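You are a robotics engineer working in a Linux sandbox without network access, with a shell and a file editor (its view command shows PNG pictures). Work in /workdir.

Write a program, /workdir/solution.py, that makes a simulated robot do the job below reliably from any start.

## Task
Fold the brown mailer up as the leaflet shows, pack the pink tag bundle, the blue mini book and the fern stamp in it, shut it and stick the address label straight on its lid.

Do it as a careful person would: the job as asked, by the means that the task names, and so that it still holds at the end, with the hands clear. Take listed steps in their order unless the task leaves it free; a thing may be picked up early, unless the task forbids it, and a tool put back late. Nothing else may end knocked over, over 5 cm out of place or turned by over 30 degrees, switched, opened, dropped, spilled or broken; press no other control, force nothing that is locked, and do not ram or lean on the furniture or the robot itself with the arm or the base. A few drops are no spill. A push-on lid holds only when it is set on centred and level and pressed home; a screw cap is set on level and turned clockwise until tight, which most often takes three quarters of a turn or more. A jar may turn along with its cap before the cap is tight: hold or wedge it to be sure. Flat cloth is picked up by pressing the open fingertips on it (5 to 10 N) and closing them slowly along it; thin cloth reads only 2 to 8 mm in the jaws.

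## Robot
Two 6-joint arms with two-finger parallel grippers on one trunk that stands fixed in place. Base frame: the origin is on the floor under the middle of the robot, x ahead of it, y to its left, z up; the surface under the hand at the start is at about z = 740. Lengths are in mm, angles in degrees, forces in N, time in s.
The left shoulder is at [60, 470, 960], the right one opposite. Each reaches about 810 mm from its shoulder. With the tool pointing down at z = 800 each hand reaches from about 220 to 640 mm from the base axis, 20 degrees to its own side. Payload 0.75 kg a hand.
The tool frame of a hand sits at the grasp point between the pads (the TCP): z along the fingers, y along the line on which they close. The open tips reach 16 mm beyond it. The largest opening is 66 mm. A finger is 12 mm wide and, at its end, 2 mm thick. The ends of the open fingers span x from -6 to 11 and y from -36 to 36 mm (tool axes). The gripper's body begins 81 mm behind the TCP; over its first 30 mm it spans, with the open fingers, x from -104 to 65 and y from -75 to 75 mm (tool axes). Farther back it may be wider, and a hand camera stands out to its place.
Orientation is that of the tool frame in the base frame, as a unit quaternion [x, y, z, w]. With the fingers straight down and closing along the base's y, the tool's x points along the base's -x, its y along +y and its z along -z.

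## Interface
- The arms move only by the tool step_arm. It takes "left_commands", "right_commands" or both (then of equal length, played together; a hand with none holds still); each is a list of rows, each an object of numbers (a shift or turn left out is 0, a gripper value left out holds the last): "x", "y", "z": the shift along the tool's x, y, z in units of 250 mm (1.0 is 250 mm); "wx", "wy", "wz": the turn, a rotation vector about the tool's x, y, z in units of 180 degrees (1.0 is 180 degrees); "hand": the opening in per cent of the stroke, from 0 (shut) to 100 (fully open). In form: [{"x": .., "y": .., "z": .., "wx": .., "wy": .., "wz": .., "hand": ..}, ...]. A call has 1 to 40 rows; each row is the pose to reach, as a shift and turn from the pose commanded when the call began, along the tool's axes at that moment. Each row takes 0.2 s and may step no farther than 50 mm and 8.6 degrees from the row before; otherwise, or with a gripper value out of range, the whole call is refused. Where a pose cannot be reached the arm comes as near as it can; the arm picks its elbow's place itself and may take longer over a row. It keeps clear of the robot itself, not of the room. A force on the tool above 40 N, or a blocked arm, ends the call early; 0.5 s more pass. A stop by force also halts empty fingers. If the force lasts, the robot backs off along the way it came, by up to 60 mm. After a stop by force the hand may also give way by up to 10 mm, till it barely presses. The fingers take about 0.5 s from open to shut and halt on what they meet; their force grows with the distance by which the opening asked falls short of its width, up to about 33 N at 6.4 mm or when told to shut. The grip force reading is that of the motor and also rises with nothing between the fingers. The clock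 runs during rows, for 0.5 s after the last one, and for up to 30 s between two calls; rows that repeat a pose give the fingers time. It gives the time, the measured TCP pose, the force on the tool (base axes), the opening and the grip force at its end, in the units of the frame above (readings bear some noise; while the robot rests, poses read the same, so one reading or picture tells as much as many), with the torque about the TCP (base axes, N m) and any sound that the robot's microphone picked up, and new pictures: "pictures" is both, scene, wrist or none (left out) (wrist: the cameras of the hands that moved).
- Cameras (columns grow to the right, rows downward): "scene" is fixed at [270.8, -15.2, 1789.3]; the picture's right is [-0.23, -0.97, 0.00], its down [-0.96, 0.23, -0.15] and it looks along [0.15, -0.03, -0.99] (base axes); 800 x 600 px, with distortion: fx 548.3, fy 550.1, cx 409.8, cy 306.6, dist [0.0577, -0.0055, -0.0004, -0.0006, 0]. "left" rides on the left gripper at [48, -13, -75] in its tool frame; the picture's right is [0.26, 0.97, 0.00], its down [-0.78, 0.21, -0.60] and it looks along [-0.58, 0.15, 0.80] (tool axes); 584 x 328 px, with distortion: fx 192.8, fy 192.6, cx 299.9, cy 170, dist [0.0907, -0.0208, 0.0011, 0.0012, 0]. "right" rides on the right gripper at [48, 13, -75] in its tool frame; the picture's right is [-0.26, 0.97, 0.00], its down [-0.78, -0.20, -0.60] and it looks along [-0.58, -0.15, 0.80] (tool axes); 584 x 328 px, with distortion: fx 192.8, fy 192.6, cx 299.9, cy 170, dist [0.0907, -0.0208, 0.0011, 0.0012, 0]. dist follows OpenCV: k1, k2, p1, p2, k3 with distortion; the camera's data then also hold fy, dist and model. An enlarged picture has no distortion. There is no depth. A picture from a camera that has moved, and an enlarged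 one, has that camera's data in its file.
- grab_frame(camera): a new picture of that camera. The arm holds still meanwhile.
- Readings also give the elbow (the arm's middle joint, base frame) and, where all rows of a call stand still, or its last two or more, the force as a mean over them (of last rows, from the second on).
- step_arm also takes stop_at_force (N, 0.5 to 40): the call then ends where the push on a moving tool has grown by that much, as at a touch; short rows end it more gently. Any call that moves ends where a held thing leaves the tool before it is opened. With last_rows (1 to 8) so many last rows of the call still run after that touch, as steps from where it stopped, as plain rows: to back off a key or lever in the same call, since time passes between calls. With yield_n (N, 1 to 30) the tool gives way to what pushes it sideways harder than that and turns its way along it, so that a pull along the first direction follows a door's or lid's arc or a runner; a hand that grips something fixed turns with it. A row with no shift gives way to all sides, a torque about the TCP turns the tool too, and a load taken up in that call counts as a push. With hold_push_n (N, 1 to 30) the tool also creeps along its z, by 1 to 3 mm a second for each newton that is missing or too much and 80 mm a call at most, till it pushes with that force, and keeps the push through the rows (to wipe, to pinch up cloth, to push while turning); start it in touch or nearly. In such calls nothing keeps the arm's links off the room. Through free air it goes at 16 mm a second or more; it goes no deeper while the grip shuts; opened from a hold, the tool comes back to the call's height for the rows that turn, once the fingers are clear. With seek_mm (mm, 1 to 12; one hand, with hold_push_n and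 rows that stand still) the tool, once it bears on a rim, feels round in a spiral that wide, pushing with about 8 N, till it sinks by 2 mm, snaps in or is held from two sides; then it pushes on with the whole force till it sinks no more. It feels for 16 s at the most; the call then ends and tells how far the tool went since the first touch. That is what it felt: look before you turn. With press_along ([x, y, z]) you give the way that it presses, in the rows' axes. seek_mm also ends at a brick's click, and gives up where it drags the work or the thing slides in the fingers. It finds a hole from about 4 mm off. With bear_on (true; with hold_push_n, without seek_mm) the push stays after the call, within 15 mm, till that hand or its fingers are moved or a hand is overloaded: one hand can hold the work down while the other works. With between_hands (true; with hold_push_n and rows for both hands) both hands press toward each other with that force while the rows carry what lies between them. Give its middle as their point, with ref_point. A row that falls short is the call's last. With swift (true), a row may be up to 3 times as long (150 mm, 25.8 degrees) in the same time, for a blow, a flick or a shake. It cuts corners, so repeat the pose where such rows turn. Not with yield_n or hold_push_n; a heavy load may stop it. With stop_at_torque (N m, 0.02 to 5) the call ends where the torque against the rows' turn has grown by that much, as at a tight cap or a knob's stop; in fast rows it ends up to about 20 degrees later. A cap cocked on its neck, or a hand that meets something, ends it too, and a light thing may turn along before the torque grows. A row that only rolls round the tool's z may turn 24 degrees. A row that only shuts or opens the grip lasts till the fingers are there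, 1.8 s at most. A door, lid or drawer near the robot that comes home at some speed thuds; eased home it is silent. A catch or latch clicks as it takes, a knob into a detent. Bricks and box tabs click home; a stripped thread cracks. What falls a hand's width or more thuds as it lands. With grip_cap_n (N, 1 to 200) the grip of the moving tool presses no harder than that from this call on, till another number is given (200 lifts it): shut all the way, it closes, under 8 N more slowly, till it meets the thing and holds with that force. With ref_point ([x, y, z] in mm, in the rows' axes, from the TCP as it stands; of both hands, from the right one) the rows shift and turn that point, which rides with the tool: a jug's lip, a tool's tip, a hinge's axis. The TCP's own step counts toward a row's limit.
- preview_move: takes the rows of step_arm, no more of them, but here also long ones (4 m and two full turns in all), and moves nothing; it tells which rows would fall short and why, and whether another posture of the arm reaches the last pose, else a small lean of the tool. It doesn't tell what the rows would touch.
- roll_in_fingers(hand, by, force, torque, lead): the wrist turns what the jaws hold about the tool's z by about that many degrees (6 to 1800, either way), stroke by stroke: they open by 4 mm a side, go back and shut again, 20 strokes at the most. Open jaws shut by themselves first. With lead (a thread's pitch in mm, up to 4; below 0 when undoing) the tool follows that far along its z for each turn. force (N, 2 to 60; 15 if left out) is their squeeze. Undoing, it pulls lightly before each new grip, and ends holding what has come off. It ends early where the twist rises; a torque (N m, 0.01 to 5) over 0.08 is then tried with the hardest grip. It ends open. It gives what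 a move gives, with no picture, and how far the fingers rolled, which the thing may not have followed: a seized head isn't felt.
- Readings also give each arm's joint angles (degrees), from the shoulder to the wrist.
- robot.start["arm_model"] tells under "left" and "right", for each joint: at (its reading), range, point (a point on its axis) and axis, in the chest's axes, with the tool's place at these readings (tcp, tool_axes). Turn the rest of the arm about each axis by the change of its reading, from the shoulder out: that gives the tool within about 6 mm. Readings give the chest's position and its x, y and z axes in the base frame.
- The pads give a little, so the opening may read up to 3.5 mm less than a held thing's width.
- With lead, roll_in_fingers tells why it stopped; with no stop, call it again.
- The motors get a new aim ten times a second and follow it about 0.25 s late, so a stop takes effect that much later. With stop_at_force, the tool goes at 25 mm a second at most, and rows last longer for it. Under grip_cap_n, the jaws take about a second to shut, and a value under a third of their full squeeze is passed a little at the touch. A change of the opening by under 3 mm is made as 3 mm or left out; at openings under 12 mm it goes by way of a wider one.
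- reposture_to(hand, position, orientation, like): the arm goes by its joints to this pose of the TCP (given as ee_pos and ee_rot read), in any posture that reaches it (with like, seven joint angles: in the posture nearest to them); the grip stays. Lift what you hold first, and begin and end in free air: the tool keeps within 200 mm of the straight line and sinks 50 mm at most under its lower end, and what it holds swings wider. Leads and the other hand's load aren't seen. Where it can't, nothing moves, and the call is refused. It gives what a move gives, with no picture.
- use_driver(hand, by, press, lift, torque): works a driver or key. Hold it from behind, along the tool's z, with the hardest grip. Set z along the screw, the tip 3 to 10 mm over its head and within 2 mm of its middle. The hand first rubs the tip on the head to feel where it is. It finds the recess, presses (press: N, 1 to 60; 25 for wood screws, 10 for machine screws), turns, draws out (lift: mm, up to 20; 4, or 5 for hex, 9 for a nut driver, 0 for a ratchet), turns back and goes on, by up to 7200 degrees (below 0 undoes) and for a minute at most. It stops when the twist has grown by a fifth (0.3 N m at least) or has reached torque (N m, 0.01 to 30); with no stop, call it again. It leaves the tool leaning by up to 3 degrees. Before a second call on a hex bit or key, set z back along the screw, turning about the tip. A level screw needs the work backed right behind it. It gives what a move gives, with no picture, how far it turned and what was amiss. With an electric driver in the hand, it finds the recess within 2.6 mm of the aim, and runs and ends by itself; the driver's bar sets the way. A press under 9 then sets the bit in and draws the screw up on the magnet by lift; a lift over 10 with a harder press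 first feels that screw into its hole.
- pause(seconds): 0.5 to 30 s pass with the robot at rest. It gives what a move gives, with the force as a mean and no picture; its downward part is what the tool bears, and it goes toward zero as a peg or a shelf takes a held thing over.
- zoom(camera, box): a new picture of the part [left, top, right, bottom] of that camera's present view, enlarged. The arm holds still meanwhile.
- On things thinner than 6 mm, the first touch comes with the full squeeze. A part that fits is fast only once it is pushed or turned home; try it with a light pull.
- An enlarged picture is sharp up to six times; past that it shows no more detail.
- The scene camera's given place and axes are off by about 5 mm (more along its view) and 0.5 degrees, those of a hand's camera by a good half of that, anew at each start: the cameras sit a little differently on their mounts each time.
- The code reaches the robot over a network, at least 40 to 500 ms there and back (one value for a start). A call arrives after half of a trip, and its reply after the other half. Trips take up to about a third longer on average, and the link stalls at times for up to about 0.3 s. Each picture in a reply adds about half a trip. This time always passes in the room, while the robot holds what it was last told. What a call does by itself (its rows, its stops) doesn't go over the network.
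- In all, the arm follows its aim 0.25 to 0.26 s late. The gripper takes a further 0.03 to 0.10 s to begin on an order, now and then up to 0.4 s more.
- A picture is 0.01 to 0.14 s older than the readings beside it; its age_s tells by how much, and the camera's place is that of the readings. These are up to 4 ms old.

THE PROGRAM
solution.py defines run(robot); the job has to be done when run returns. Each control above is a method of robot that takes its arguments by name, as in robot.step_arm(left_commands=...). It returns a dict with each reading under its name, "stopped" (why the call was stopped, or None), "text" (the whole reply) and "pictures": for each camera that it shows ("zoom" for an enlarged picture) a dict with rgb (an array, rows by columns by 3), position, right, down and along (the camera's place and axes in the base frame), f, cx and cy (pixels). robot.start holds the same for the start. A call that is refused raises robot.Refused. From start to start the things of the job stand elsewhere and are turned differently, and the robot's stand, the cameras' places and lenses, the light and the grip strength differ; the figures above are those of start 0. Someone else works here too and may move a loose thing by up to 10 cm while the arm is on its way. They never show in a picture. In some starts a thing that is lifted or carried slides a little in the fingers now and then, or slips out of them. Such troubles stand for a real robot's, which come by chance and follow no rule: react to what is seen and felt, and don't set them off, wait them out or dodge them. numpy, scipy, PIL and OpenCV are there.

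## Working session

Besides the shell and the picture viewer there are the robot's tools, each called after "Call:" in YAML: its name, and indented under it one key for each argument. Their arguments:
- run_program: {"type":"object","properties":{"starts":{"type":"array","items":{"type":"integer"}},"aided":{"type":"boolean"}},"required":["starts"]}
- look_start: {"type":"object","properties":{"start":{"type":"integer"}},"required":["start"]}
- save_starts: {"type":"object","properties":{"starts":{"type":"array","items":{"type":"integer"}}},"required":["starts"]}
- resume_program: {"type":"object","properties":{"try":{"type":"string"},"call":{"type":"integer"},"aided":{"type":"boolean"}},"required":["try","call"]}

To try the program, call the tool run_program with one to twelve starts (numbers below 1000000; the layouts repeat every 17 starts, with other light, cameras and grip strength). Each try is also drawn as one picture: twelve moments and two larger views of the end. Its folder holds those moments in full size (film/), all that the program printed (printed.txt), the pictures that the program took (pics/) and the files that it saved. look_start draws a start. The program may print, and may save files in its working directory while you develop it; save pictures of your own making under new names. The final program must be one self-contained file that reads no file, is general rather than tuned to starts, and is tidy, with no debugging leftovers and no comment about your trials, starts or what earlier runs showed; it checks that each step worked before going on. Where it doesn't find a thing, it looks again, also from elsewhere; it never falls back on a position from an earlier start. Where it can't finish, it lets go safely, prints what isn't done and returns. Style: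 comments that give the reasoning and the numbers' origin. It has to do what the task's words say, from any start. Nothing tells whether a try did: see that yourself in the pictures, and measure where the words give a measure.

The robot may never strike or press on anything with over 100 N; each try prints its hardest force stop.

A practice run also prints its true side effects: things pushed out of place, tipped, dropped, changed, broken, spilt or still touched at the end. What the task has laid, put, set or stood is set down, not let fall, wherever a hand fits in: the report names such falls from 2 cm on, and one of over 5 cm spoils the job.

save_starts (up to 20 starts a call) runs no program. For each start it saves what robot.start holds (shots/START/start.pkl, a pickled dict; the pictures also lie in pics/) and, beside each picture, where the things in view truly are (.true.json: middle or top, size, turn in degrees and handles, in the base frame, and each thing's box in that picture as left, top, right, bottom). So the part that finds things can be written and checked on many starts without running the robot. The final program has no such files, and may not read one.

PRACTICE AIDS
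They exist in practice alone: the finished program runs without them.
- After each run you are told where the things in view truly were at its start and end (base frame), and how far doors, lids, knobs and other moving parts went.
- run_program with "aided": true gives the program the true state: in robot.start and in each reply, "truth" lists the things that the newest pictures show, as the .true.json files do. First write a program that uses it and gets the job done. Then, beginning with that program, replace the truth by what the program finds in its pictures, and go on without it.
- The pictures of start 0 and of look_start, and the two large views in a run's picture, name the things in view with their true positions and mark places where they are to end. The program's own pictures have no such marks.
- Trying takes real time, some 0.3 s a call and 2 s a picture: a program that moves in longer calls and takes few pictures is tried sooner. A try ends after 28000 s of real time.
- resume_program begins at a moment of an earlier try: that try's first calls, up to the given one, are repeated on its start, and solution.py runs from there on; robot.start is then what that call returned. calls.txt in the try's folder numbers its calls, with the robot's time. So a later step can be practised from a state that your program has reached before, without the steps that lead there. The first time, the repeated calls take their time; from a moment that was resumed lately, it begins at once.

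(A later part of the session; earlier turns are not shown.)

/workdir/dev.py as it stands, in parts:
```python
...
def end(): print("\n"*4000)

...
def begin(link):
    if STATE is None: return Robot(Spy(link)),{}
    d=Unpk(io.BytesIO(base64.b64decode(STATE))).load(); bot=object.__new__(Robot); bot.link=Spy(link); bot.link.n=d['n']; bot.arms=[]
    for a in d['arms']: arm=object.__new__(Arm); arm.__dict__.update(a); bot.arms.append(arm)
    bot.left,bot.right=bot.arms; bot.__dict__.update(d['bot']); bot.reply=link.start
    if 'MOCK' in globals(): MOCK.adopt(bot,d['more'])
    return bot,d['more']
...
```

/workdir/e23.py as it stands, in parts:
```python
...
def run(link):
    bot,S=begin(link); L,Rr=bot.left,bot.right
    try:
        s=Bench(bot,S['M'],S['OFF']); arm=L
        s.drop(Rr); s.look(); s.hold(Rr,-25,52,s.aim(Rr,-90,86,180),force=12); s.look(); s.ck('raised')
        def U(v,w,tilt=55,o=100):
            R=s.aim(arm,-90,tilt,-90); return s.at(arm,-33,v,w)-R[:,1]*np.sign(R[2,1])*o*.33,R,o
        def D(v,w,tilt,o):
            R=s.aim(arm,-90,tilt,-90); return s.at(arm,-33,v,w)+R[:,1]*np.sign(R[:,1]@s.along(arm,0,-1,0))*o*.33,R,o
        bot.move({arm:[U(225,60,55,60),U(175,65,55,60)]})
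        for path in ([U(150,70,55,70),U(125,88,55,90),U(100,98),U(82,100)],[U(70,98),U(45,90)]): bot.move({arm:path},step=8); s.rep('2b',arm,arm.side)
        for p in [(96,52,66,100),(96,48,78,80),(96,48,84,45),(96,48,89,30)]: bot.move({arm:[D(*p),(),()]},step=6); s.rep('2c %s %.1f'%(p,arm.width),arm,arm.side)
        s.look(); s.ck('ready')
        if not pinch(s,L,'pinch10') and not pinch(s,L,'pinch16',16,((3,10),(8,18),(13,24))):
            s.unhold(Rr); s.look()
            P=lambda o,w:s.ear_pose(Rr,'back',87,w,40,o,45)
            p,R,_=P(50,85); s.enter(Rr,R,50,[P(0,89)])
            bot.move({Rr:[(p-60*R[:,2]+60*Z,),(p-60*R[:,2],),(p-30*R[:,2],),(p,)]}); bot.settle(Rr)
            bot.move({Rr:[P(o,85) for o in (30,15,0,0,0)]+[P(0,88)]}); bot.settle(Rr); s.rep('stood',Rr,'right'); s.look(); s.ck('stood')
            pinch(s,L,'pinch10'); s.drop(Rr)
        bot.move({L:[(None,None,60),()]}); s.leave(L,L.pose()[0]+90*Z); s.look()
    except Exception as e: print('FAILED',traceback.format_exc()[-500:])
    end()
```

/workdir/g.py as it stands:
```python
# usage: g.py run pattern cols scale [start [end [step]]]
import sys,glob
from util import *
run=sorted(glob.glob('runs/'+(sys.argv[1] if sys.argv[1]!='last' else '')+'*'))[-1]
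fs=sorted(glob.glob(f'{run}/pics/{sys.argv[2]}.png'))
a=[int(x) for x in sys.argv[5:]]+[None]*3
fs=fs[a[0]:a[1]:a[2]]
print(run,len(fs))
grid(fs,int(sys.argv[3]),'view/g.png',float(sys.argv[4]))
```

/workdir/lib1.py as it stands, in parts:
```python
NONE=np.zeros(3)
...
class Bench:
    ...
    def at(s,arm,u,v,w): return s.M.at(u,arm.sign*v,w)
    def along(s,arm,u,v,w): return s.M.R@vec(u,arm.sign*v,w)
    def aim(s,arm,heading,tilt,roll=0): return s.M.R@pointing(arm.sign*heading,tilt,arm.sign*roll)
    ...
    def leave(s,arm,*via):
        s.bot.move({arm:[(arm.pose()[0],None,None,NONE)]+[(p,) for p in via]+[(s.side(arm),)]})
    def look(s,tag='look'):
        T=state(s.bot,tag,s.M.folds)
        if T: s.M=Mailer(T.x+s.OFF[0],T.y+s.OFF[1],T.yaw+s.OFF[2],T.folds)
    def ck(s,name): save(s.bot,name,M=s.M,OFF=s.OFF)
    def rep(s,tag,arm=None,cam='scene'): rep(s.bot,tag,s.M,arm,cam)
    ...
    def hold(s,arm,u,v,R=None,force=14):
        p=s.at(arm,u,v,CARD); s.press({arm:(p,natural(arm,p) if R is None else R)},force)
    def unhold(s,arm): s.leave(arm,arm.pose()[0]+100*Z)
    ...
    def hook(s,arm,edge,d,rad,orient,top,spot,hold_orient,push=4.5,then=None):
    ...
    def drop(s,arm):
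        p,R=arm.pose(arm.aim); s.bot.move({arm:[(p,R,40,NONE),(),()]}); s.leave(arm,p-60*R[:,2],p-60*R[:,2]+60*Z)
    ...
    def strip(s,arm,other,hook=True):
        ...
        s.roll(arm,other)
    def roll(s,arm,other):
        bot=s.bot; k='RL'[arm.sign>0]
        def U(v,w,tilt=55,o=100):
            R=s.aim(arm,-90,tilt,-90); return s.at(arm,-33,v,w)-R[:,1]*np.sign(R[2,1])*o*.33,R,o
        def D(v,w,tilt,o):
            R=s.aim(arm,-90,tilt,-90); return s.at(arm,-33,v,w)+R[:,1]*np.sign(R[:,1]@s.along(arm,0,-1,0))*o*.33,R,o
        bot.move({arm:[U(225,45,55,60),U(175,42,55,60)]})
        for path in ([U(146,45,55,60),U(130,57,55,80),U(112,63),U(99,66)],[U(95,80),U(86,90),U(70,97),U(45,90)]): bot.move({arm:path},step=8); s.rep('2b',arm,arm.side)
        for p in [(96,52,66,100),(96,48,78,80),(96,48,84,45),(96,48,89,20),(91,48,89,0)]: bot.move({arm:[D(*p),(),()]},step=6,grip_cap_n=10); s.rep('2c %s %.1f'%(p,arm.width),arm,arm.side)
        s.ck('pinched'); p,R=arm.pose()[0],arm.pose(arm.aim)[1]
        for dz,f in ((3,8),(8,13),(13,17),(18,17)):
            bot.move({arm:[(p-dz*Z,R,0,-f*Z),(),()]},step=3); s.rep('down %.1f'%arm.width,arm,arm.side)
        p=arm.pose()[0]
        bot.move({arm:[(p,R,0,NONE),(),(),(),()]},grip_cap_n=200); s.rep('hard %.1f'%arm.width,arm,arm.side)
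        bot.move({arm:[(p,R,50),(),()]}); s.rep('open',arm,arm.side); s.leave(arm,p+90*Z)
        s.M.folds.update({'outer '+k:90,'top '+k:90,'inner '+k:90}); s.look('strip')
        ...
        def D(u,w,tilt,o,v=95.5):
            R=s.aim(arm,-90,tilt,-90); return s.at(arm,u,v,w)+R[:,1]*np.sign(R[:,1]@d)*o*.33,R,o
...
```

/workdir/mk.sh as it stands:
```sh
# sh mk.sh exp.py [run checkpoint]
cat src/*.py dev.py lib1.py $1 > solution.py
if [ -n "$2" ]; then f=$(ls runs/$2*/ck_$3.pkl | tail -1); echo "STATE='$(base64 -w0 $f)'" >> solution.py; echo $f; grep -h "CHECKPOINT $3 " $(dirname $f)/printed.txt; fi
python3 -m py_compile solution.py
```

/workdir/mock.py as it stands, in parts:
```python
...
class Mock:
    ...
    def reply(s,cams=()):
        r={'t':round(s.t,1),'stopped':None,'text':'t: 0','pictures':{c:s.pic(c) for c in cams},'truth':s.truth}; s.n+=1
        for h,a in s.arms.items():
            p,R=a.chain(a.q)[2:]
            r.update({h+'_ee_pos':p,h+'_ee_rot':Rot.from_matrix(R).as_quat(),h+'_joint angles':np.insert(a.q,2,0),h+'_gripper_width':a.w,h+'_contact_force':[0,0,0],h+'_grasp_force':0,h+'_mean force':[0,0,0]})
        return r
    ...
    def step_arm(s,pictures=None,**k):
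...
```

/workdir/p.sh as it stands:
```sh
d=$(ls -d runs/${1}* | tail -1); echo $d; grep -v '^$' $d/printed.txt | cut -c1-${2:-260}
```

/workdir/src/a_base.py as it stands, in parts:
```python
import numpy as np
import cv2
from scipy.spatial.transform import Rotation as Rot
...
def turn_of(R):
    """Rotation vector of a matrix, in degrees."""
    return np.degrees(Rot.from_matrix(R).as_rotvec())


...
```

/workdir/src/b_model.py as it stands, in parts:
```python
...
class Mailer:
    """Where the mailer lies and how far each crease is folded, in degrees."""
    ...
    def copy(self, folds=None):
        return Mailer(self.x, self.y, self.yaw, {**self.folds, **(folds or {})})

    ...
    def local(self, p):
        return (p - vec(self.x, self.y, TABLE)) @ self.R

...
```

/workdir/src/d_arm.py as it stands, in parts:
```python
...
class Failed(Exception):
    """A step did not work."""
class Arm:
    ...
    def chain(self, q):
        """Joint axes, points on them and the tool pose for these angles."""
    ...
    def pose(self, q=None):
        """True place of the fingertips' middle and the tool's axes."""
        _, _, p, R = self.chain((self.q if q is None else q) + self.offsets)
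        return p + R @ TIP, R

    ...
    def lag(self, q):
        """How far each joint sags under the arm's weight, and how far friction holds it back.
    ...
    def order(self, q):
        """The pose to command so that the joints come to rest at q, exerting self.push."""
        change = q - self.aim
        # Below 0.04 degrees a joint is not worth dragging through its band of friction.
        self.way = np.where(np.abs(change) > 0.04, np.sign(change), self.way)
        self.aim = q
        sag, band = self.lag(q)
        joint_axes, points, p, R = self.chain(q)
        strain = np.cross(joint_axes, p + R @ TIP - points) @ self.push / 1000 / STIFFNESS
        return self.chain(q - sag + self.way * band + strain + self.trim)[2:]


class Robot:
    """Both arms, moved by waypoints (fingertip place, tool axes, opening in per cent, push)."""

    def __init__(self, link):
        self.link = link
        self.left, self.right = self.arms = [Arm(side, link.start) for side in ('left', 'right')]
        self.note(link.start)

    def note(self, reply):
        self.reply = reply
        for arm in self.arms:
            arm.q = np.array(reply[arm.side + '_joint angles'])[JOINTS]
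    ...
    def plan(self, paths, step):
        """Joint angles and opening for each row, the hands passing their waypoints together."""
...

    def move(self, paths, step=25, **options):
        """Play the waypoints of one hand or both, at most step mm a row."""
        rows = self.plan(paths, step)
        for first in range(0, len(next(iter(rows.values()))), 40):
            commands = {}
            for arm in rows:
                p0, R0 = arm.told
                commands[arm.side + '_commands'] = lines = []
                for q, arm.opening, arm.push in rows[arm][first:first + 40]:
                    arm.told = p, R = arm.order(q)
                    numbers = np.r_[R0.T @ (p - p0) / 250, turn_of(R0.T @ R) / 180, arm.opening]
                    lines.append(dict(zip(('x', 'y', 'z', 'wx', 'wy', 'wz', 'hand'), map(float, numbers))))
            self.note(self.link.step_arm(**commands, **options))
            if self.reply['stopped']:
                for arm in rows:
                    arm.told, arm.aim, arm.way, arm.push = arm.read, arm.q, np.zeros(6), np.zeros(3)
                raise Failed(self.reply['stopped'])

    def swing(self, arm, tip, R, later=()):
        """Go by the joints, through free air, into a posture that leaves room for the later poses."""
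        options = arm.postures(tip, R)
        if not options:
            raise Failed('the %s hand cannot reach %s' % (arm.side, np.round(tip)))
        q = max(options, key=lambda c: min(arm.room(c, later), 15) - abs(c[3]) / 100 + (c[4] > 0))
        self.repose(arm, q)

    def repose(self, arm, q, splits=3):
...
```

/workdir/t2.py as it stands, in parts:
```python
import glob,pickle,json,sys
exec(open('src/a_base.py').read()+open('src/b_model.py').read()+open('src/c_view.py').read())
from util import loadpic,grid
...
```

Call:
resume_program:
  try: "037_start16"
  call: 501
  aided: true

```text
start 16: the program ran to its end; ended at 856 s after 25 calls; force stops 0; side effects: parcel is still touched; parcel left side is still touched; parcel left inner is still touched; picture: runs/038_start16/film.png
truly, at the start (base frame, mm): brown mailer middle [332.0, -29.0, 741.0], turned -87.0 degrees; pink tag bundle middle [447.0, 401.0, 748.0], turned -108.0 degrees; brown mailer inside top [336.0, -29.0, 743.0], turned -87.0 degrees; blue mini book middle [540.0, 340.0, 748.0], turned 75.0 degrees; fern stamp middle [297.0, 290.0, 748.0], turned -36.0 degrees; address label middle [380.0, -379.0, 815.0], turned -65.0 degrees; brown mailer back wall middle [430.0, -23.0, 741.0], turned to -0.0 degrees (shut 90.0, open 0.0); brown mailer front wall middle [234.0, -35.0, 741.0], turned to 0.0 degrees (shut 90.0, open 0.0); brown mailer right outer wall middle [339.0, -159.0, 741.0], turned to 0.0 degrees (shut 90.0, open 0.0); brown mailer right back ear middle [435.0, -141.0, 741.0], turned to 0.0 degrees (shut 90.0, open 0.0); brown mailer right front ear middle [242.0, -152.0, 741.0], turned to -0.0 degrees (shut 90.0, open 0.0); brown mailer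 left outer wall middle [324.0, 101.0, 741.0], turned to 0.0 degrees (shut 90.0, open 0.0); brown mailer right wall top middle [342.0, -199.0, 741.0], turned to 0.0 degrees (shut 90.0, open 0.0); brown mailer left back ear middle [421.0, 94.0, 741.0], turned to 0.0 degrees (shut 90.0, open 0.0); brown mailer left front ear middle [228.0, 83.0, 741.0], turned to -0.0 degrees (shut 90.0, open 0.0); brown mailer lid middle [526.0, -18.0, 741.0], turned to -0.0 degrees (shut 90.0, open 0.0)
truly, at the end (base frame, mm): brown mailer middle [310.0, -9.0, 741.0], turned -87.0 degrees; pink tag bundle middle [447.0, 401.0, 748.0], turned -108.0 degrees; brown mailer inside top [314.0, -9.0, 743.0], turned -87.0 degrees; blue mini book middle [540.0, 340.0, 748.0], turned 75.0 degrees; fern stamp middle [297.0, 290.0, 748.0], turned -36.0 degrees; address label middle [380.0, -379.0, 815.0], turned -65.0 degrees; brown mailer left front ear middle [269.0, 79.0, 779.0], turned to 89.4 degrees (shut 90.0, open 0.0); brown mailer left wall top middle [305.0, 82.0, 816.0], turned to 71.3 degrees (shut 90.0, open 0.0); brown mailer left inner wall middle [307.0, 55.0, 790.0], turned to 67.3 degrees (shut 90.0, open 0.0); brown mailer right front ear middle [278.0, -103.0, 779.0], turned to 85.2 degrees (shut 90.0, open 0.0); brown mailer left outer wall middle [305.0, 85.0, 778.0], turned to 88.8 degrees (shut 90.0, open 0.0); brown mailer front wall middle [246.0, -13.0, 778.0], turned to 85.1 degrees (shut 90.0, open 0.0); brown mailer right back ear middle [352.0, -99.0, 779.0], turned to 86.6 degrees (shut 90.0, open 0.0); brown mailer right outer wall middle [317.0, -139.0, 742.0], turned to 0.2 degrees (shut 90.0, open 0.0); brown mailer back wall middle [375.0, -6.0, 778.0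], turned to 85.1 degrees (shut 90.0, open 0.0); brown mailer right wall top middle [319.0, -179.0, 742.0], turned to 0.1 degrees (shut 90.0, open 0.0)
truly, parts that move: brown mailer back wall turns from 90 (shut) to 0 (open) degrees: -0 at the start, -0 to 92.2 on the way, 85.1 at the end; brown mailer front wall turns from 90 (shut) to 0 (open) degrees: 0 at the start, 0 to 90.4 on the way, 85.1 at the end; brown mailer right outer wall turns from 90 (shut) to 0 (open) degrees: 0 at the start, 0 to 2 on the way, 0.2 at the end; brown mailer right back ear turns from 90 (shut) to 0 (open) degrees: 0 at the start, -12.9 to 145.2 on the way, 86.6 at the end; brown mailer right front ear turns from 90 (shut) to 0 (open) degrees: -0 at the start, -12 to 142.9 on the way, 85.2 at the end; brown mailer left outer wall turns from 90 (shut) to 0 (open) degrees: 0 at the start, 0 to 90.4 on the way, 88.8 at the end; brown mailer right wall top turns from 90 (shut) to 0 (open) degrees: 0 at the start, 0 to 0.1 on the way, 0.1 at the end; brown mailer left back ear turns from 90 (shut) to 0 (open) degrees: 0 at the start, 0 to 90.6 on the way, 89.4 at the end
```

```bash
cd /workdir && sh p.sh 038 220; python3 g.py 038 '*' 4 0.6 -8
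```

```text
runs/038_start16
506 look front=87 back=86 lid=-6 frontearL=85 backearL=85 outerL=48 topL=6 innerL=18 @310,-7 y3 ? ['front ear R', 'back ear R']
516 look front=86 back=86 frontearL=85 backearL=85 outerL=47 topL=6 innerL=18 frontearR=85 backearR=87 @310,-7 y3 ? ['lid', 'wing L', 'wing R']
CHECKPOINT raised call 516
519 2b  tip [-35. 111.  80.] err [-1.8  1.6 -1.1] F [-2.  6. -0.] back=85 backearL=90 backearR=87 front=85 frontearL=90 frontearR=85 innerL=22 outerL=90 topL=9 @310,-7,741 y3 t0
521 2b  tip [-34.  72.  73.] err [-0.9  0.   2.4] F [-2.  6.  3.] back=85 backearL=90 backearR=87 front=85 frontearL=90 frontearR=85 innerL=45 outerL=90 topL=31 @310,-7,741 y3 t0
523 2c (96, 52, 66, 100) 65.8  tip [-35.  64.  67.] err [-2.2 -1.8  2. ] F [-2.  7.  3.] back=85 backearL=90 backearR=87 front=85 frontearL=90 frontearR=85 innerL=47 outerL=90 topL=42 @310,-7,741 y3 t0
525 2c (96, 48, 78, 80) 52.8  tip [-35.  68.  57.] err [-1.9 -2.6  3.1] F [-2.  6.  3.] back=85 backearL=90 backearR=87 front=85 frontearL=90 frontearR=85 innerL=51 outerL=90 topL=60 @310,-8,741 y3 t0
NOTE 526 stopped in row 4 (left hand): the held thing left the tool; the commanded pose is now the measured one
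FAILED olution.py", line 970, in run
    for p in [(96,52,66,100),(96,48,78,80),(96,48,84,45),(96,48,89,30)]: bot.move({arm:[D(*p),(),()]},step=6); s.rep('2c %s %.1f'%(p,arm.width),arm,arm.side)
                                                                         ~~~~~~~~^^^^^^^^^^^^^^^^^^^^^^^^^^^^
  File "solution.py", line 438, in move
    raise Failed(self.reply['stopped'])
<run_path>.Failed: stopped in row 4 (left hand): the held thing left the tool; the commanded pose is now the measured one
runs/038_start16 8
```

```bash
cd /workdir && python3 - <<'E'
import re
s=open('src/d_arm.py').read()
old=s[s.index("    def move(self, paths, step=25, **options):"):s.index("    def swing(self")]
new='''    def move(self, paths, step=25, **options):
        """Play the waypoints of one hand or both, at most step mm a row."""
        rows = self.plan(paths, step)
        first, count = 0, len(next(iter(rows.values())))
        while first < count:
            commands = {}
            for arm in rows:
                p0, R0 = arm.told
                commands[arm.side + '_commands'] = lines = []
                for q, arm.opening, arm.push in rows[arm][first:first + 40]:
                    arm.told = p, R = arm.order(q)
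                    numbers = np.r_[R0.T @ (p - p0) / 250, turn_of(R0.T @ R) / 180, arm.opening]
                    lines.append(dict(zip(('x', 'y', 'z', 'wx', 'wy', 'wz', 'hand'), map(float, numbers))))
            stopped = self.note(self.link.step_arm(**commands, **options))['stopped']
            if not stopped:
                first += 40
                continue
            for arm in rows:
                arm.told, arm.aim, arm.way, arm.push = arm.read, arm.q, np.zeros(6), np.zeros(3)
            # Card that brushes both fingers counts as held; losing it is no reason to stop.
            row = re.search(r'row (\\d+).*left the tool', stopped)
            if not row:
                raise Failed(stopped)
            first += max(int(row.group(1)) - 1, 0)

'''
s=s.replace(old,new); open('src/d_arm.py','w').write(s)
s=open('src/a_base.py').read()
s=s.replace("import numpy as np\n","import re\n\nimport numpy as np\n",1); open('src/a_base.py','w').write(s)
s=open('e23.py').read()
s=s.replace("        s.drop(Rr); s.look(); s.hold(Rr,-25,52,s.aim(Rr,-90,86,180),force=12); s.look(); s.ck('raised')\n","")
open('e23.py','w').write(s)
E
sh mk.sh e23.py 038 raised && python3 mock.py 16 | grep -v '@332' | grep -v '^$' | tail -3
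```

```text
runs/038_start16/ck_raised.pkl
CHECKPOINT raised call 516
CHECKPOINT stood call 570
MOCK call 584 hands near 30.0
start 16 t 72 calls 75
```

Call:
resume_program:
  try: "038_start16"
  call: 516
  aided: true

```text
start 16: the program ran to its end; ended at 930 s after 83 calls; force stops 0; side effects: none; picture: runs/039_start16/film.png
truly, at the start (base frame, mm): brown mailer middle [332.0, -29.0, 741.0], turned -87.0 degrees; pink tag bundle middle [447.0, 401.0, 748.0], turned -108.0 degrees; brown mailer inside top [336.0, -29.0, 743.0], turned -87.0 degrees; blue mini book middle [540.0, 340.0, 748.0], turned 75.0 degrees; fern stamp middle [297.0, 290.0, 748.0], turned -36.0 degrees; address label middle [380.0, -379.0, 815.0], turned -65.0 degrees; brown mailer back wall middle [430.0, -23.0, 741.0], turned to -0.0 degrees (shut 90.0, open 0.0); brown mailer front wall middle [234.0, -35.0, 741.0], turned to 0.0 degrees (shut 90.0, open 0.0); brown mailer right outer wall middle [339.0, -159.0, 741.0], turned to 0.0 degrees (shut 90.0, open 0.0); brown mailer right back ear middle [435.0, -141.0, 741.0], turned to 0.0 degrees (shut 90.0, open 0.0); brown mailer right front ear middle [242.0, -152.0, 741.0], turned to -0.0 degrees (shut 90.0, open 0.0); brown mailer left outer wall middle [324.0, 101.0, 741.0], turned to 0.0 degrees (shut 90.0, open 0.0); brown mailer right wall top middle [342.0, -199.0, 741.0], turned to 0.0 degrees (shut 90.0, open 0.0); brown mailer left back ear middle [421.0, 94.0, 741.0], turned to 0.0 degrees (shut 90.0, open 0.0); brown mailer left front ear middle [228.0, 83.0, 741.0], turned to -0.0 degrees (shut 90.0, open 0.0); brown mailer lid middle [526.0, -18.0, 741.0], turned to -0.0 degrees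 (shut 90.0, open 0.0)
truly, at the end (base frame, mm): brown mailer middle [312.0, -21.0, 741.0], turned -89.0 degrees; pink tag bundle middle [447.0, 401.0, 748.0], turned -108.0 degrees; brown mailer inside top [316.0, -20.0, 743.0], turned -89.0 degrees; blue mini book middle [540.0, 340.0, 748.0], turned 75.0 degrees; fern stamp middle [297.0, 290.0, 748.0], turned -36.0 degrees; address label middle [380.0, -379.0, 815.0], turned -65.0 degrees; brown mailer right lid wing middle [384.0, -129.0, 874.0], turned to -0.6 degrees (shut 90.0, open 0.0); brown mailer left lid wing middle [380.0, 90.0, 874.0], turned to -0.1 degrees (shut 90.0, open 0.0); brown mailer right inner wall middle [316.0, -230.0, 742.0], turned to 0.1 degrees (shut 90.0, open 0.0); brown mailer left wall top middle [311.0, 70.0, 815.0], turned to 79.3 degrees (shut 90.0, open 0.0); brown mailer right wall top middle [315.0, -190.0, 742.0], turned to 0.2 degrees (shut 90.0, open 0.0); label feeder middle [414.0, -363.0, 777.0], turned -65.0 degrees; brown mailer right front ear middle [279.0, -113.0, 778.0], turned to 85.2 degrees (shut 90.0, open 0.0); brown mailer right back ear middle [348.0, -111.0, 777.0], turned to 86.7 degrees (shut 90.0, open 0.0); brown mailer right outer wall middle [315.0, -150.0, 742.0], turned to 0.0 degrees (shut 90.0, open 0.0); brown mailer left outer wall middle [311.0, 73.0, 778.0], turned to 89.7 degrees (shut 90.0, open 0.0)
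truly, parts that move: brown mailer back wall turns from 90 (shut) to 0 (open) degrees: -0 at the start, -0 to 90.5 on the way, 89.2 at the end; brown mailer front wall turns from 90 (shut) to 0 (open) degrees: 0 at the start, 0 to 88 on the way, 88 at the end; brown mailer right outer wall turns from 90 (shut) to 0 (open) degrees: 0 at the start, 0 to 2.7 on the way, 0 at the end; brown mailer right back ear turns from 90 (shut) to 0 (open) degrees: 0 at the start, 0 to 90.9 on the way, 86.7 at the end; brown mailer right front ear turns from 90 (shut) to 0 (open) degrees: -0 at the start, -0 to 86.5 on the way, 85.2 at the end; brown mailer left outer wall turns from 90 (shut) to 0 (open) degrees: 0 at the start, 0 to 90.4 on the way, 89.7 at the end; brown mailer right wall top turns from 90 (shut) to 0 (open) degrees: 0 at the start, 0 to 0.2 on the way, 0.2 at the end; brown mailer left back ear turns from 90 (shut) to 0 (open) degrees: 0 at the start, 0 to 90.8 on the way, 89.4 at the end
```

```bash
cd /workdir && sh p.sh 039 200
```

```text
runs/039_start16
519 2b  tip [-34. 110.  81.] err [-1.2  1.1 -0.4] F [-3.  5.  2.] back=85 backearL=90 backearR=87 front=85 frontearL=90 frontearR=85 innerL=22 outerL=90 topL=9 @310,-7,741 y3 t0
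521 2b  tip [-34.  71.  73.] err [-0.8 -0.7  1.8] F [-1.  6.  2.] back=85 backearL=90 backearR=87 front=85 frontearL=90 frontearR=85 innerL=45 outerL=90 topL=32 @310,-7,741 y3 t0
523 2c (96, 52, 66, 100) 65.8  tip [-35.  64.  68.] err [-1.7 -1.7  2.3] F [-2.  6.  3.] back=85 backearL=90 backearR=87 front=85 frontearL=90 frontearR=85 innerL=46 outerL=90 topL=43 @310,-7,741 y3 t
525 2c (96, 48, 78, 80) 52.8  tip [-34.  68.  56.] err [-1.5 -2.   2.6] F [-2.  6.  3.] back=85 backearL=91 backearR=87 front=85 frontearL=91 frontearR=85 innerL=51 outerL=90 topL=61 @310,-8,741 y3 t0
NOTE 526 stopped in row 4 (left hand): the held thing left the tool; the commanded pose is now the measured one
528 2c (96, 48, 84, 45) 28.6  tip [-34.  79.  54.] err [-0.8 -2.6  4.6] F [-2.  5. -2.] back=85 backearL=89 backearR=87 front=85 frontearL=89 frontearR=85 innerL=64 outerL=88 topL=76 @310,-10,742 y3 t
NOTE 529 stopped in row 4 (left hand): the held thing left the tool; the commanded pose is now the measured one
531 2c (96, 48, 89, 30) 19.4  tip [-34.  82.  55.] err [-0.7 -4.5  7.1] F [ 0. -2.  2.] back=85 backearL=89 backearR=87 front=85 frontearL=89 frontearR=85 innerL=71 outerL=89 topL=84 @310,-11,742 y3 t
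534 look front=85 back=85 frontearL=89 outerL=89 topL=84 innerL=71 frontearR=85 backearR=87 @310,-11 y3 ? ['lid', 'back ear L', 'wing L', 'wing R', 'inner R']
CHECKPOINT ready call 534
536 pinch10 13.9  tip [-35.  86.  56.] err [-1.9 -4.9  8.2] F [ 2. -6. -4.] back=85 backearR=87 front=85 frontearL=89 frontearR=85 innerL=81 outerL=89 topL=86 @310,-12,743 y3 t1
538 down 13.4  tip [-35.  84.  62.] err [ 0.2 -1.8  8.8] F [-2.  5. -2.] back=85 backearR=87 front=85 frontearL=89 frontearR=85 innerL=84 outerL=89 outerR=3 topL=84 @310,-12,746 y3 t3
540 down 13.6  tip [-38.  84.  54.] err [-2.8 -1.8  5.6] F [ 0.  0. 17.] back=85 backearR=87 front=85 frontearL=90 frontearR=85 innerL=86 outerL=90 topL=82 @308,-13,741 y3 t0
542 down 14.1  tip [-38.  84.  51.] err [-2.9 -2.2  7.9] F [-1.  2. 21.] back=85 backearR=87 front=85 frontearL=90 frontearR=85 innerL=86 outerL=90 topL=81 @308,-13,741 y3 t0
544 down 15.6  tip [-38.  83.  45.] err [-2.6 -2.7  6.7] F [ 1.  1. 20.] back=85 backearR=87 front=85 frontearL=90 frontearR=85 innerL=86 outerL=90 topL=82 @308,-13,741 y3 t0
547 open  tip [-39.  76.  57.] err [-1.8 -7.5 11.7] F [-1.  2. -2.] back=85 backearR=87 front=85 frontearL=89 frontearR=85 innerL=84 outerL=88 topL=69 @306,-20,743 y3 t1
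550 pinch16 11.4  tip [-34.  85.  58.] err [-1.4 -6.   9.8] F [ 2. -6. -0.] back=85 backearR=86 front=85 frontearL=90 frontearR=85 innerL=98 outerL=89 topL=74 @309,-14,744 y2 t1
552 down 11.0  tip [-36.  83.  62.] err [-1.5 -1.5  7.5] F [-0.  5. -3.] back=85 backearR=86 front=85 frontearL=90 frontearR=85 innerL=101 outerL=90 outerR=3 topL=72 @308,-14,746 y3 t3
554 down 10.8  tip [-38.  84.  54.] err [-3.6 -0.7  4. ] F [-1.  3. 19.] back=85 backearR=86 front=85 frontearL=90 frontearR=85 innerL=103 outerL=90 topL=71 @307,-14,741 y3 t0
556 down 11.0  tip [-38.  84.  52.] err [-3.5 -0.9  7.4] F [-1.  3. 26.] back=85 backearR=86 front=85 frontearL=90 frontearR=85 innerL=103 outerL=90 topL=71 @307,-14,741 y3 t0
559 open  tip [-41.  82.  62.] err [-2.8 -2.4 10.1] F [ 0. -0. -3.] back=85 backearR=86 front=85 frontearL=89 frontearR=85 innerL=87 outerL=87 topL=59 @305,-15,742 y3 t0
564 look front=85 back=85 lid=-6 frontearL=89 outerL=88 topL=63 innerL=85 frontearR=85 @306,-17 y2 ? ['back ear L', 'back ear R', 'outer R', 'top R', 'inner R']
575 stood  tip [ 19. -91.  48.] err [-1.3  1.1 -0. ] F [-0.  3. -4.] backearR=86 front=85 frontearL=89 frontearR=85 innerL=87 outerL=88 topL=63 @306,-16,742 y2 t0
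578 look front=85 back=89 lid=-7 frontearL=89 outerL=88 topL=63 innerL=87 frontearR=85 backearR=86 @307,-16 y2 ? ['back ear L', 'wing L', 'inner R']
CHECKPOINT stood call 578
580 pinch10 8.8  tip [-34.  86.  59.] err [-0.9 -5.3 11.3] F [ 3. -8. -3.] backearR=87 front=85 frontearL=90 frontearR=85 innerL=110 outerL=90 topL=70 @308,-19,743 y2 t0
582 down 8.8  tip [-36.  85.  64.] err [-2.6 -1.2  7.5] F [-2.  4. -2.] backearR=88 front=85 frontearL=90 frontearR=86 innerL=111 outerL=90 topL=69 @307,-19,746 y3 t1
584 down 9.0  tip [-38.  84.  55.] err [-3.7 -1.6  3.9] F [ 0.  1. 14.] backearR=88 front=85 frontearL=90 frontearR=86 innerL=103 outerL=90 topL=78 @307,-21,743 y3 t1
NOTE 585 heard: click, click
586 down 9.2  tip [-38.  84.  50.] err [-3.8 -1.5  3.5] F [-0.  1. 16.] backearR=88 front=87 frontearL=90 frontearR=86 innerL=100 outerL=90 topL=80 @307,-21,743 y3 t1
588 down 9.2  tip [-37.  84.  45.] err [-3.6 -1.9  3.8] F [ 1.  0. 16.] backearR=88 front=88 frontearL=90 frontearR=86 innerL=100 outerL=90 topL=80 @307,-21,743 y3 t1
591 open  tip [-41.  81.  54.] err [-3.5 -2.3  8.6] F [ 2. -3. -3.] backearR=87 front=88 frontearL=90 frontearR=85 innerL=100 outerL=90 topL=79 @308,-18,744 y2 t1
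599 look front=89 back=89 lid=-6 outerL=90 topL=79 frontearR=85 backearR=87 @312,-21 y1 ? ['front ear L', 'back ear L', 'inner L']
```

```bash
cd /workdir
python3 - <<'E'
s=open('src/d_arm.py').read()
s=s.replace('''            for arm in rows:
                arm.told, arm.aim, arm.way, arm.push = arm.read, arm.q, np.zeros(6), np.zeros(3)
''','''            for arm in rows:
                if '(%s hand)' % arm.side in stopped or len(rows) == 1:
                    arm.halted()
''')
s=s.replace('''        return self.chain(q - sag + self.way * band + strain + self.trim)[2:]
''','''        return self.chain(q - sag + self.way * band + strain + self.trim)[2:]

    def halted(self):
        """A stop makes the pose of that moment the commanded one, and the arm then sags from it."""
        sag, band = self.lag(self.q)
        self.told = self.chain(self.q - sag + np.clip(sag, -band, band))[2:]
        self.aim, self.way, self.push = self.q, np.sign(sag), np.zeros(3)
''')
s=s.replace('''                if '(%s hand)' % arm.side in stopped or len(rows) == 1:
                    arm.halted()
''','''                arm.halted()
''')
s=s.replace('''        self.note(link.start)

    def note(self, reply):
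        self.reply = reply
''','''        self.clicks = 0
        self.note(link.start)

    def note(self, reply):
        self.reply = reply
        self.clicks += sum(line.count('click') for line in reply['text'].split('\\n') if line.startswith('heard'))
''')
open('src/d_arm.py','w').write(s)
s=open('lib1.py').read()
i=s.index("    def roll(s,arm,other):")
s=s[:i]+'''    def D(s,arm,v,w,tilt,o):
        R=s.aim(arm,-90,tilt,-90); return s.at(arm,-33,v,w)+R[:,1]*np.sign(R[:,1]@s.along(arm,0,-1,0))*o*.33,R,o
    def roll(s,arm,other):
        bot=s.bot; k='RL'[arm.sign>0]; D=lambda *a:s.D(arm,*a)
        def U(v,w,tilt=55,o=100):
            R=s.aim(arm,-90,tilt,-90); return s.at(arm,-33,v,w)-R[:,1]*np.sign(R[2,1])*o*.33,R,o
        bot.move({arm:[U(225,60,55,60),U(175,65,55,60)]})
        bot.move({arm:[U(150,70,55,70),U(125,88,55,90),U(100,98),U(82,100),U(70,98),U(45,90)]},step=8); s.rep('2b',arm,arm.side)
        for p in [(96,50,66,100),(96,43,78,85),(96,39,86,60)]: bot.move({arm:[D(*p),(),()]},step=6); s.rep('2c %s %.1f'%(p,arm.width),arm,arm.side)
        bot.clicks=0
        for attempt in range(5):
            bot.move({arm:[D(96,38,89,40),D(90,38,89,0),(),(),(),()]},step=6,grip_cap_n=10); s.rep('pinch %.1f'%arm.width,arm,arm.side)
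            if arm.width<10.2 and not bot.clicks:
                p,R,_=D(90,38,89,0)
                for dz,f in ((2,8),(6,13),(10,17)):
                    bot.move({arm:[(p-dz*Z,R,0,-f*Z),(),()]},step=3); s.rep('down %.1f'%arm.width,arm,arm.side)
                    if bot.clicks: break
            if bot.clicks: break
            bot.move({arm:[(None,None,40,NONE),(),()]}); s.rep('open',arm,arm.side)
        else: raise Failed('tabs')
        s.M.folds.update({'outer '+k:90,'top '+k:80,'inner '+k:100})
    def carry(s,arm,goal):
        bot=s.bot; p,R=arm.pose(); p0,R0=s.M.local(p),s.M.R.T@R
        bot.move({arm:[(p,R,0,-2*Z),(),()]},grip_cap_n=20)
        bot.move({arm:[(goal.at(*p0),goal.R@R0,0,-2*Z),(),()]},step=8); s.rep('carried',arm)
        s.M=goal.copy(s.M.folds)
    def unpinch(s,arm):
        bot=s.bot; p,R=arm.pose(); bot.move({arm:[(p,R,0,NONE),()]}); bot.move({arm:[(p,R,45),(),()]},grip_cap_n=200); s.leave(arm,p+90*Z)
'''
open('lib1.py','w').write(s)
E
cat > e24.py <<'E'
def run(link):
    bot,S=begin(link); L,Rr=bot.left,bot.right; bot.clicks=0
    try:
        s=Bench(bot,S['M'],S['OFF'])
        s.roll(L,Rr); s.unhold(Rr); s.look(); s.carry(L,Mailer(310,40,0)); s.unpinch(L); s.look(); s.ck('stripL')
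        s.hook(Rr,(-10,243.4),(0,-1),73,(-90,68,-90),48,(-12,50),(-90,86,180)); s.ck('hookedR')
        s.hold(L,-25,50,s.aim(L,-90,86,180),force=12); s.look()
        s.strip(Rr,L); s.unhold(L); s.look(); s.carry(Rr,Mailer(350,20,0)); s.unpinch(Rr); s.look(); s.ck('box')
    except Exception as e: print('FAILED',traceback.format_exc()[-500:])
    end()
E
cat mock.py; sh mk.sh e24.py 038 raised && python3 mock.py 16 | grep -v '@332' | grep -v '^$' | tail -8
```

```text
"""kinematic stand-in: python3 mock.py start  (runs solution.py; checks row limits, reach; renders a crude picture)"""
import sys,pickle,json,copy,numpy as np,cv2
G={'__name__':'__main__'}; exec(compile(open('solution.py').read(),'solution.py','exec'),G); globals().update({k:v for k,v in G.items() if k[0]!='_'})
class Refused(Exception): pass
G['STIFFNESS']*=1e6
def hand_pts(w):
    P=[]
    for z in (-81,-111): P+=[(x,y,z) for x in(-22,22) for y in(-75,-37,0,37,75)]+[(x,y,z) for x in(-104,-60,65) for y in(-28,28)]
    P+=[(x,y,-200) for x in(-35,35) for y in(-35,35)]
    for sg in(1,-1): P+=[(x,sg*(w/2+y),z) for x,y,z in((-17,25,-46),(36,25,-46),(-10,14,-15),(22,14,-15))]
    return np.array(P,float)
WARN={}
def warn(k,v,n):
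    if k not in WARN or n>WARN[k]+3: print('MOCK call',n,k,v)
    WARN[k]=n
class Mock:
    Refused=Refused
    def __init__(s,k):
        s.start=pickle.load(open(f'shots/{k}/start.pkl','rb')); T=json.load(open(f'shots/{k}/pics/000_scene.true.json'))
        if isinstance(T,dict): T=[v for v in T.values() if isinstance(v,list)][0]
        s.start['truth']=s.truth=T; s.M=true_mailer(s.start); s.t=0; s.n=0; s.n0=0
        s.arms={h:Arm(h,s.start) for h in('left','right')}; s.mount={}
        for h,a in s.arms.items():
            a.w=66; p=s.start['pictures'][h]; tcp,R=a.tool
            s.mount[h]=(R.T@(p['position']-tcp),R.T@np.column_stack([p['right'],p['down'],p['along']])); a.aim=a.q
    def adopt(s,bot,more):
        for a in bot.arms:
            b=s.arms[a.side]; b.q=a.q.copy(); b.told=a.told; b.aim=b.solve(a.told[0]+a.told[1]@TIP,a.told[1],a.q)
        s.n0=bot.link.n
        if 'M' in more: s.M=more['M']
    def pic(s,c):
        p=dict(s.start['pictures'][c])
        if c!='scene':
            a=s.arms[c]; tcp,R=a.chain(a.q)[2:]; p['position']=tcp+R@s.mount[c][0]; p['right'],p['down'],p['along']=(R@s.mount[c][1]).T
        v=View(p); h,w=p['rgb'].shape[:2]; px=np.stack(np.meshgrid(np.arange(w),np.arange(h)),-1).reshape(-1,2)
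        i,_=s.M.hits(v.eye,v.eye+v.rays(px)); p['rgb']=np.where(i[:,None]>=0,[170,140,100],[50,100,75]).astype(np.uint8).reshape(h,w,3); return p
    def reply(s,cams=()):
        r={'t':round(s.t,1),'stopped':None,'text':'t: 0','pictures':{c:s.pic(c) for c in cams},'truth':s.truth}; s.n+=1
        for h,a in s.arms.items():
            p,R=a.chain(a.q)[2:]
            r.update({h+'_ee_pos':p,h+'_ee_rot':Rot.from_matrix(R).as_quat(),h+'_joint angles':np.insert(a.q,2,0),h+'_gripper_width':a.w,h+'_contact_force':[0,0,0],h+'_grasp_force':0,h+'_mean force':[0,0,0]})
        return r
    def land(s,a,p,R,like):
        q=a.solve(p+R@TIP,R,like)
        if q is None or a.margin(q)<-3: raise Refused('unreachable %s %s'%(a.side,p))
        if np.abs(q-a.aim).max()>25 and like is a.aim: print('MOCK: joint jump',a.side,(q-a.aim).round())
        P=p+hand_pts(a.w)@R.T; n=s.n+s.n0+1
        if abs(q[4])<14: warn(a.side+' singular',q.round(),n)
        if a.margin(q)<4: warn(a.side+' limit',q.round(),n)
        m=(P[:,0]<190)&(P[:,2]<840)
        if m.any(): warn(a.side+' platform',P[m][0].round(),n)
        if P[:-16,2].min()<762: warn(a.side+' low',P[P[:,2].argmin()].round(),n)
        a.P=P
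        for o in s.arms.values():
            if o is not a and hasattr(o,'P') and np.linalg.norm(P[:,None]-o.P,axis=2).min()<30: warn('hands near',np.linalg.norm(P[:,None]-o.P,axis=2).min().round(),n)
        d=q-a.aim; a.way=np.where(abs(d)>1e-3,np.sign(d),a.way); a.aim=q; a.told=(p,R); sag,band=a.lag(q); a.q=np.clip(a.q,q+sag-band,q+sag+band)
    def step_arm(s,pictures=None,**k):
        for h,a in s.arms.items():
            rows=k.get(h+'_commands')
            if not rows: continue
            assert 1<=len(rows)<=40; p0,R0=a.told
            for r in rows:
                p=p0+R0@vec(r['x'],r['y'],r['z'])*250; R=R0@turn(vec(r['wx'],r['wy'],r['wz'])*180)
                if np.linalg.norm(p-a.told[0])>50 or np.linalg.norm(turn_of(R@a.told[1].T))>8.6: raise Refused('row too long %s %s'%(p-a.told[0],turn_of(R@a.told[1].T)))
                s.land(a,p,R,a.aim); a.w=r['hand']*.66
            n=len(rows)
        s.t+=0.2*n+0.7
        return s.reply([h for h in s.arms if k.get(h+'_commands')]*(pictures in('wrist','both'))+['scene']*(pictures in('scene','both')))
    def reposture_to(s,hand,position,orientation,like):
        s.land(s.arms[hand],vec(*position),Rot.from_quat(orientation).as_matrix(),np.array(like)[JOINTS]); s.t+=2.5; return s.reply()
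    def pause(s,seconds): s.t+=seconds; return s.reply()
    def preview_move(s,**k): return {'text':'ok'}
    def grab_frame(s,camera): s.n+=1; return {'text':'','pictures':{camera:s.pic(camera)},'truth':s.truth}
    def zoom(s,camera,box): s.n+=1; return {'text':'','pictures':{'zoom':s.pic(camera)},'truth':s.truth}
if __name__=='__main__':
    G['end']=lambda:None
    for k in sys.argv[1:]:
        m=Mock(int(k)); G['MOCK']=m; import os; os.makedirs('/tmp/mock',exist_ok=True); os.chdir('/tmp/mock'); G['run'](m); os.chdir('/workdir'); print('start',k,'t',round(m.t),'calls',m.n)
runs/038_start16/ck_raised.pkl
CHECKPOINT raised call 516
  File "solution.py", line 965, in run
    s.roll(L,Rr); s.unhold(Rr); s.look(); s.carry(L,Mailer(310,40,0)); s.unpinch(L); s.look(); s.ck('stripL')
    ~~~~~~^^^^^^
  File "solution.py", line 952, in roll
    else: raise Failed('tabs')
          ^^^^^^^^^^^^^^^^^^^^
Failed: tabs
start 16 t 59 calls 59
```

```bash
cd /workdir && python3 - <<'E'
s=open('mock.py').read()
s=s.replace("        s.t+=0.2*n+0.7\n","        s.t+=0.2*n+0.7\n        if k.get('grip_cap_n')==10: return {**s.reply(),'text':'heard: click, click'}\n")
open('mock.py','w').write(s)
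E
python3 mock.py 16 | grep -v '@332' | grep -v '^$' | tail -12
```

```text
NOTE 526 heard: click, click
MOCK call 528 hands near 23.0
CHECKPOINT stripL call 540
  hook [-0.1 -0.1 -0.1] [-0.1 -0.1 -0.1] [-0.2 -0.2 -0.1] [-0.2 -0.  -0.1]
CHECKPOINT hookedR call 557
MOCK call 574 hands near 28.0
CHECKPOINT raised call 582
MOCK call 586 hands near 26.0
NOTE 592 heard: click, click
CHECKPOINT box call 606
start 16 t 123 calls 90
```

Call:
resume_program:
  try: "038_start16"
  call: 516
  aided: true

```text
start 16: the program ran to its end; ended at 876 s after 30 calls; force stops 0; side effects: parcel left inner is still touched; picture: runs/040_start16/film.png
truly, at the start (base frame, mm): brown mailer middle [332.0, -29.0, 741.0], turned -87.0 degrees; pink tag bundle middle [447.0, 401.0, 748.0], turned -108.0 degrees; brown mailer inside top [336.0, -29.0, 743.0], turned -87.0 degrees; blue mini book middle [540.0, 340.0, 748.0], turned 75.0 degrees; fern stamp middle [297.0, 290.0, 748.0], turned -36.0 degrees; address label middle [380.0, -379.0, 815.0], turned -65.0 degrees; brown mailer back wall middle [430.0, -23.0, 741.0], turned to -0.0 degrees (shut 90.0, open 0.0); brown mailer front wall middle [234.0, -35.0, 741.0], turned to 0.0 degrees (shut 90.0, open 0.0); brown mailer right outer wall middle [339.0, -159.0, 741.0], turned to 0.0 degrees (shut 90.0, open 0.0); brown mailer right back ear middle [435.0, -141.0, 741.0], turned to 0.0 degrees (shut 90.0, open 0.0); brown mailer right front ear middle [242.0, -152.0, 741.0], turned to -0.0 degrees (shut 90.0, open 0.0); brown mailer left outer wall middle [324.0, 101.0, 741.0], turned to 0.0 degrees (shut 90.0, open 0.0); brown mailer right wall top middle [342.0, -199.0, 741.0], turned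 to 0.0 degrees (shut 90.0, open 0.0); brown mailer left back ear middle [421.0, 94.0, 741.0], turned to 0.0 degrees (shut 90.0, open 0.0); brown mailer left front ear middle [228.0, 83.0, 741.0], turned to -0.0 degrees (shut 90.0, open 0.0); brown mailer lid middle [526.0, -18.0, 741.0], turned to -0.0 degrees (shut 90.0, open 0.0)
truly, at the end (base frame, mm): brown mailer middle [312.0, -6.0, 742.0], turned -89.0 degrees; pink tag bundle middle [447.0, 401.0, 748.0], turned -108.0 degrees; brown mailer inside top [316.0, -6.0, 743.0], turned -89.0 degrees; blue mini book middle [540.0, 340.0, 748.0], turned 75.0 degrees; fern stamp middle [297.0, 290.0, 748.0], turned -36.0 degrees; address label middle [380.0, -379.0, 815.0], turned -65.0 degrees; brown mailer left front ear middle [273.0, 83.0, 779.0], turned to 89.4 degrees (shut 90.0, open 0.0); brown mailer left wall top middle [309.0, 85.0, 815.0], turned to 86.2 degrees (shut 90.0, open 0.0); brown mailer left inner wall middle [310.0, 63.0, 785.0], turned to 62.9 degrees (shut 90.0, open 0.0); brown mailer right front ear middle [277.0, -102.0, 779.0], turned to 80.0 degrees (shut 90.0, open 0.0); brown mailer left outer wall middle [309.0, 88.0, 778.0], turned to 88.6 degrees (shut 90.0, open 0.0); brown mailer front wall middle [247.0, -8.0, 778.0], turned to 85.2 degrees (shut 90.0, open 0.0); brown mailer right back ear middle [352.0, -97.0, 779.0], turned to 86.3 degrees (shut 90.0, open 0.0); brown mailer right outer wall middle [315.0, -136.0, 741.0], turned to -0.0 degrees (shut 90.0, open 0.0); brown mailer back wall middle [377.0, -5.0, 778.0], turned to 84.3 degrees (shut 90.0, open 0.0); brown mailer right wall top middle [316.0, -176.0, 742.0], turned to 0.1 degrees (shut 90.0, open 0.0)
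truly, parts that move: brown mailer back wall turns from 90 (shut) to 0 (open) degrees: -0 at the start, -0 to 86.5 on the way, 84.3 at the end; brown mailer front wall turns from 90 (shut) to 0 (open) degrees: 0 at the start, 0 to 86 on the way, 85.2 at the end; brown mailer right outer wall turns from 90 (shut) to 0 (open) degrees: 0 at the start, 0 to 0.5 on the way, -0 at the end; brown mailer right back ear turns from 90 (shut) to 0 (open) degrees: 0 at the start, 0 to 86.7 on the way, 86.3 at the end; brown mailer right front ear turns from 90 (shut) to 0 (open) degrees: -0 at the start, -0 to 85.2 on the way, 80 at the end; brown mailer left outer wall turns from 90 (shut) to 0 (open) degrees: 0 at the start, 0 to 90.4 on the way, 88.6 at the end; brown mailer right wall top turns from 90 (shut) to 0 (open) degrees: 0 at the start, 0 to 0.1 on the way, 0.1 at the end; brown mailer left back ear turns from 90 (shut) to 0 (open) degrees: 0 at the start, 0 to 90.4 on the way, 89.3 at the end
```

```bash
cd /workdir && sh p.sh 040 190 | sed -e 's/\(front\|back\)ear[LR]=[89][0-9] //g'
```

```text
runs/040_start16
519 2b  tip [-33.  72.  73.] err [0.1 0.  2.4] F [-2.  7.  2.] back=85 front=85 innerL=45 outerL=90 topL=31 @310,-7,741 y3 t0
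521 2c (96, 50, 66, 100) 65.8  tip [-35.  65.  65.] err [-1.7 -0.6  2. ] F [-2.  7.  3.] back=85 front=85 innerL=46 outerL=90 topL=45 @310,-
523 2c (96, 43, 78, 85) 55.9  tip [-34.  66.  51.] err [-1.5 -2.2  2.6] F [-1.  5.  4.] back=85 front=85 innerL=49 outerL=90 topL=65 @310,-7
525 2c (96, 39, 86, 60) 38.1  tip [-34.  73.  44.] err [-1.4 -3.5  3.4] F [-2.  6.  3.] back=85 front=85 innerL=54 outerL=90 topL=84 @310,-9
NOTE 526 stopped in row 6 (left hand): the held thing left the tool; the commanded pose is now the measured one
528 pinch 18.5  tip [-36.  84.  42.] err [-3.4 -5.9  3.9] F [ 2. -7.  3.] back=85 front=85 innerL=69 outerL=89 topL=94 @309,-8,741 y3 t0
530 open  tip [-36.  86.  41.] err [-2.6 -3.9  3.5] F [-0. -2.  1.] back=85 front=85 innerL=60 outerL=89 topL=92 @308,-4,741 y1 t0
532 pinch 18.3  tip [-35.  86.  44.] err [-1.6 -4.5  5.8] F [ 1. -5. -4.] back=85 front=85 innerL=70 outerL=89 topL=94 @310,-7,742 y1 t0
534 open  tip [-34.  85.  46.] err [-1.2 -5.3  8.1] F [ 2. -4. -3.] back=85 front=85 innerL=60 outerL=89 topL=90 @309,-5,741 y1 t0
536 pinch 17.2  tip [-35.  85.  46.] err [-1.6 -5.5  7.7] F [ 2. -5. -3.] back=85 front=85 innerL=73 outerL=89 topL=92 @310,-8,742 y2 t0
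538 open  tip [-34.  83.  47.] err [-1.5 -6.5  9.3] F [ 1. -5. -1.] back=85 front=85 innerL=61 outerL=89 topL=89 @310,-6,741 y2 t0
540 pinch 16.7  tip [-34.  85.  46.] err [-0.7 -5.1  7.7] F [ 1. -5. -0.] back=84 front=85 innerL=74 outerL=89 topL=91 @312,-9,742 y2 t0
542 open  tip [-33.  84.  47.] err [-0.  -6.   8.5] F [ 2. -6. -0.] back=84 front=85 innerL=62 outerL=89 topL=87 @312,-5,741 y2 t0
544 pinch 16.5  tip [-33.  85.  46.] err [ 0.1 -4.7  7.7] F [ 3. -6. -0.] back=84 front=85 innerL=76 outerL=89 topL=90 @312,-8,742 y2 t0
546 open  tip [-32.  84.  47.] err [ 0.5 -6.4  9.3] F [ 2. -6. -2.] back=84 front=85 innerL=63 outerL=89 topL=86 @312,-6,742 y1 t0
FAILED Traceback (most recent call last):
  File "solution.py", line 965, in run
    s.roll(L,Rr); s.unhold(Rr); s.look(); s.carry(L,Mailer(310,40,0)); s.unpinch(L); s.look(); s.ck('stripL')
    ~~~~~~^^^^^^
  File "solution.py", line 952, in roll
    else: raise Failed('tabs')
          ^^^^^^^^^^^^^^^^^^^^
<run_path>.Failed: tabs
```

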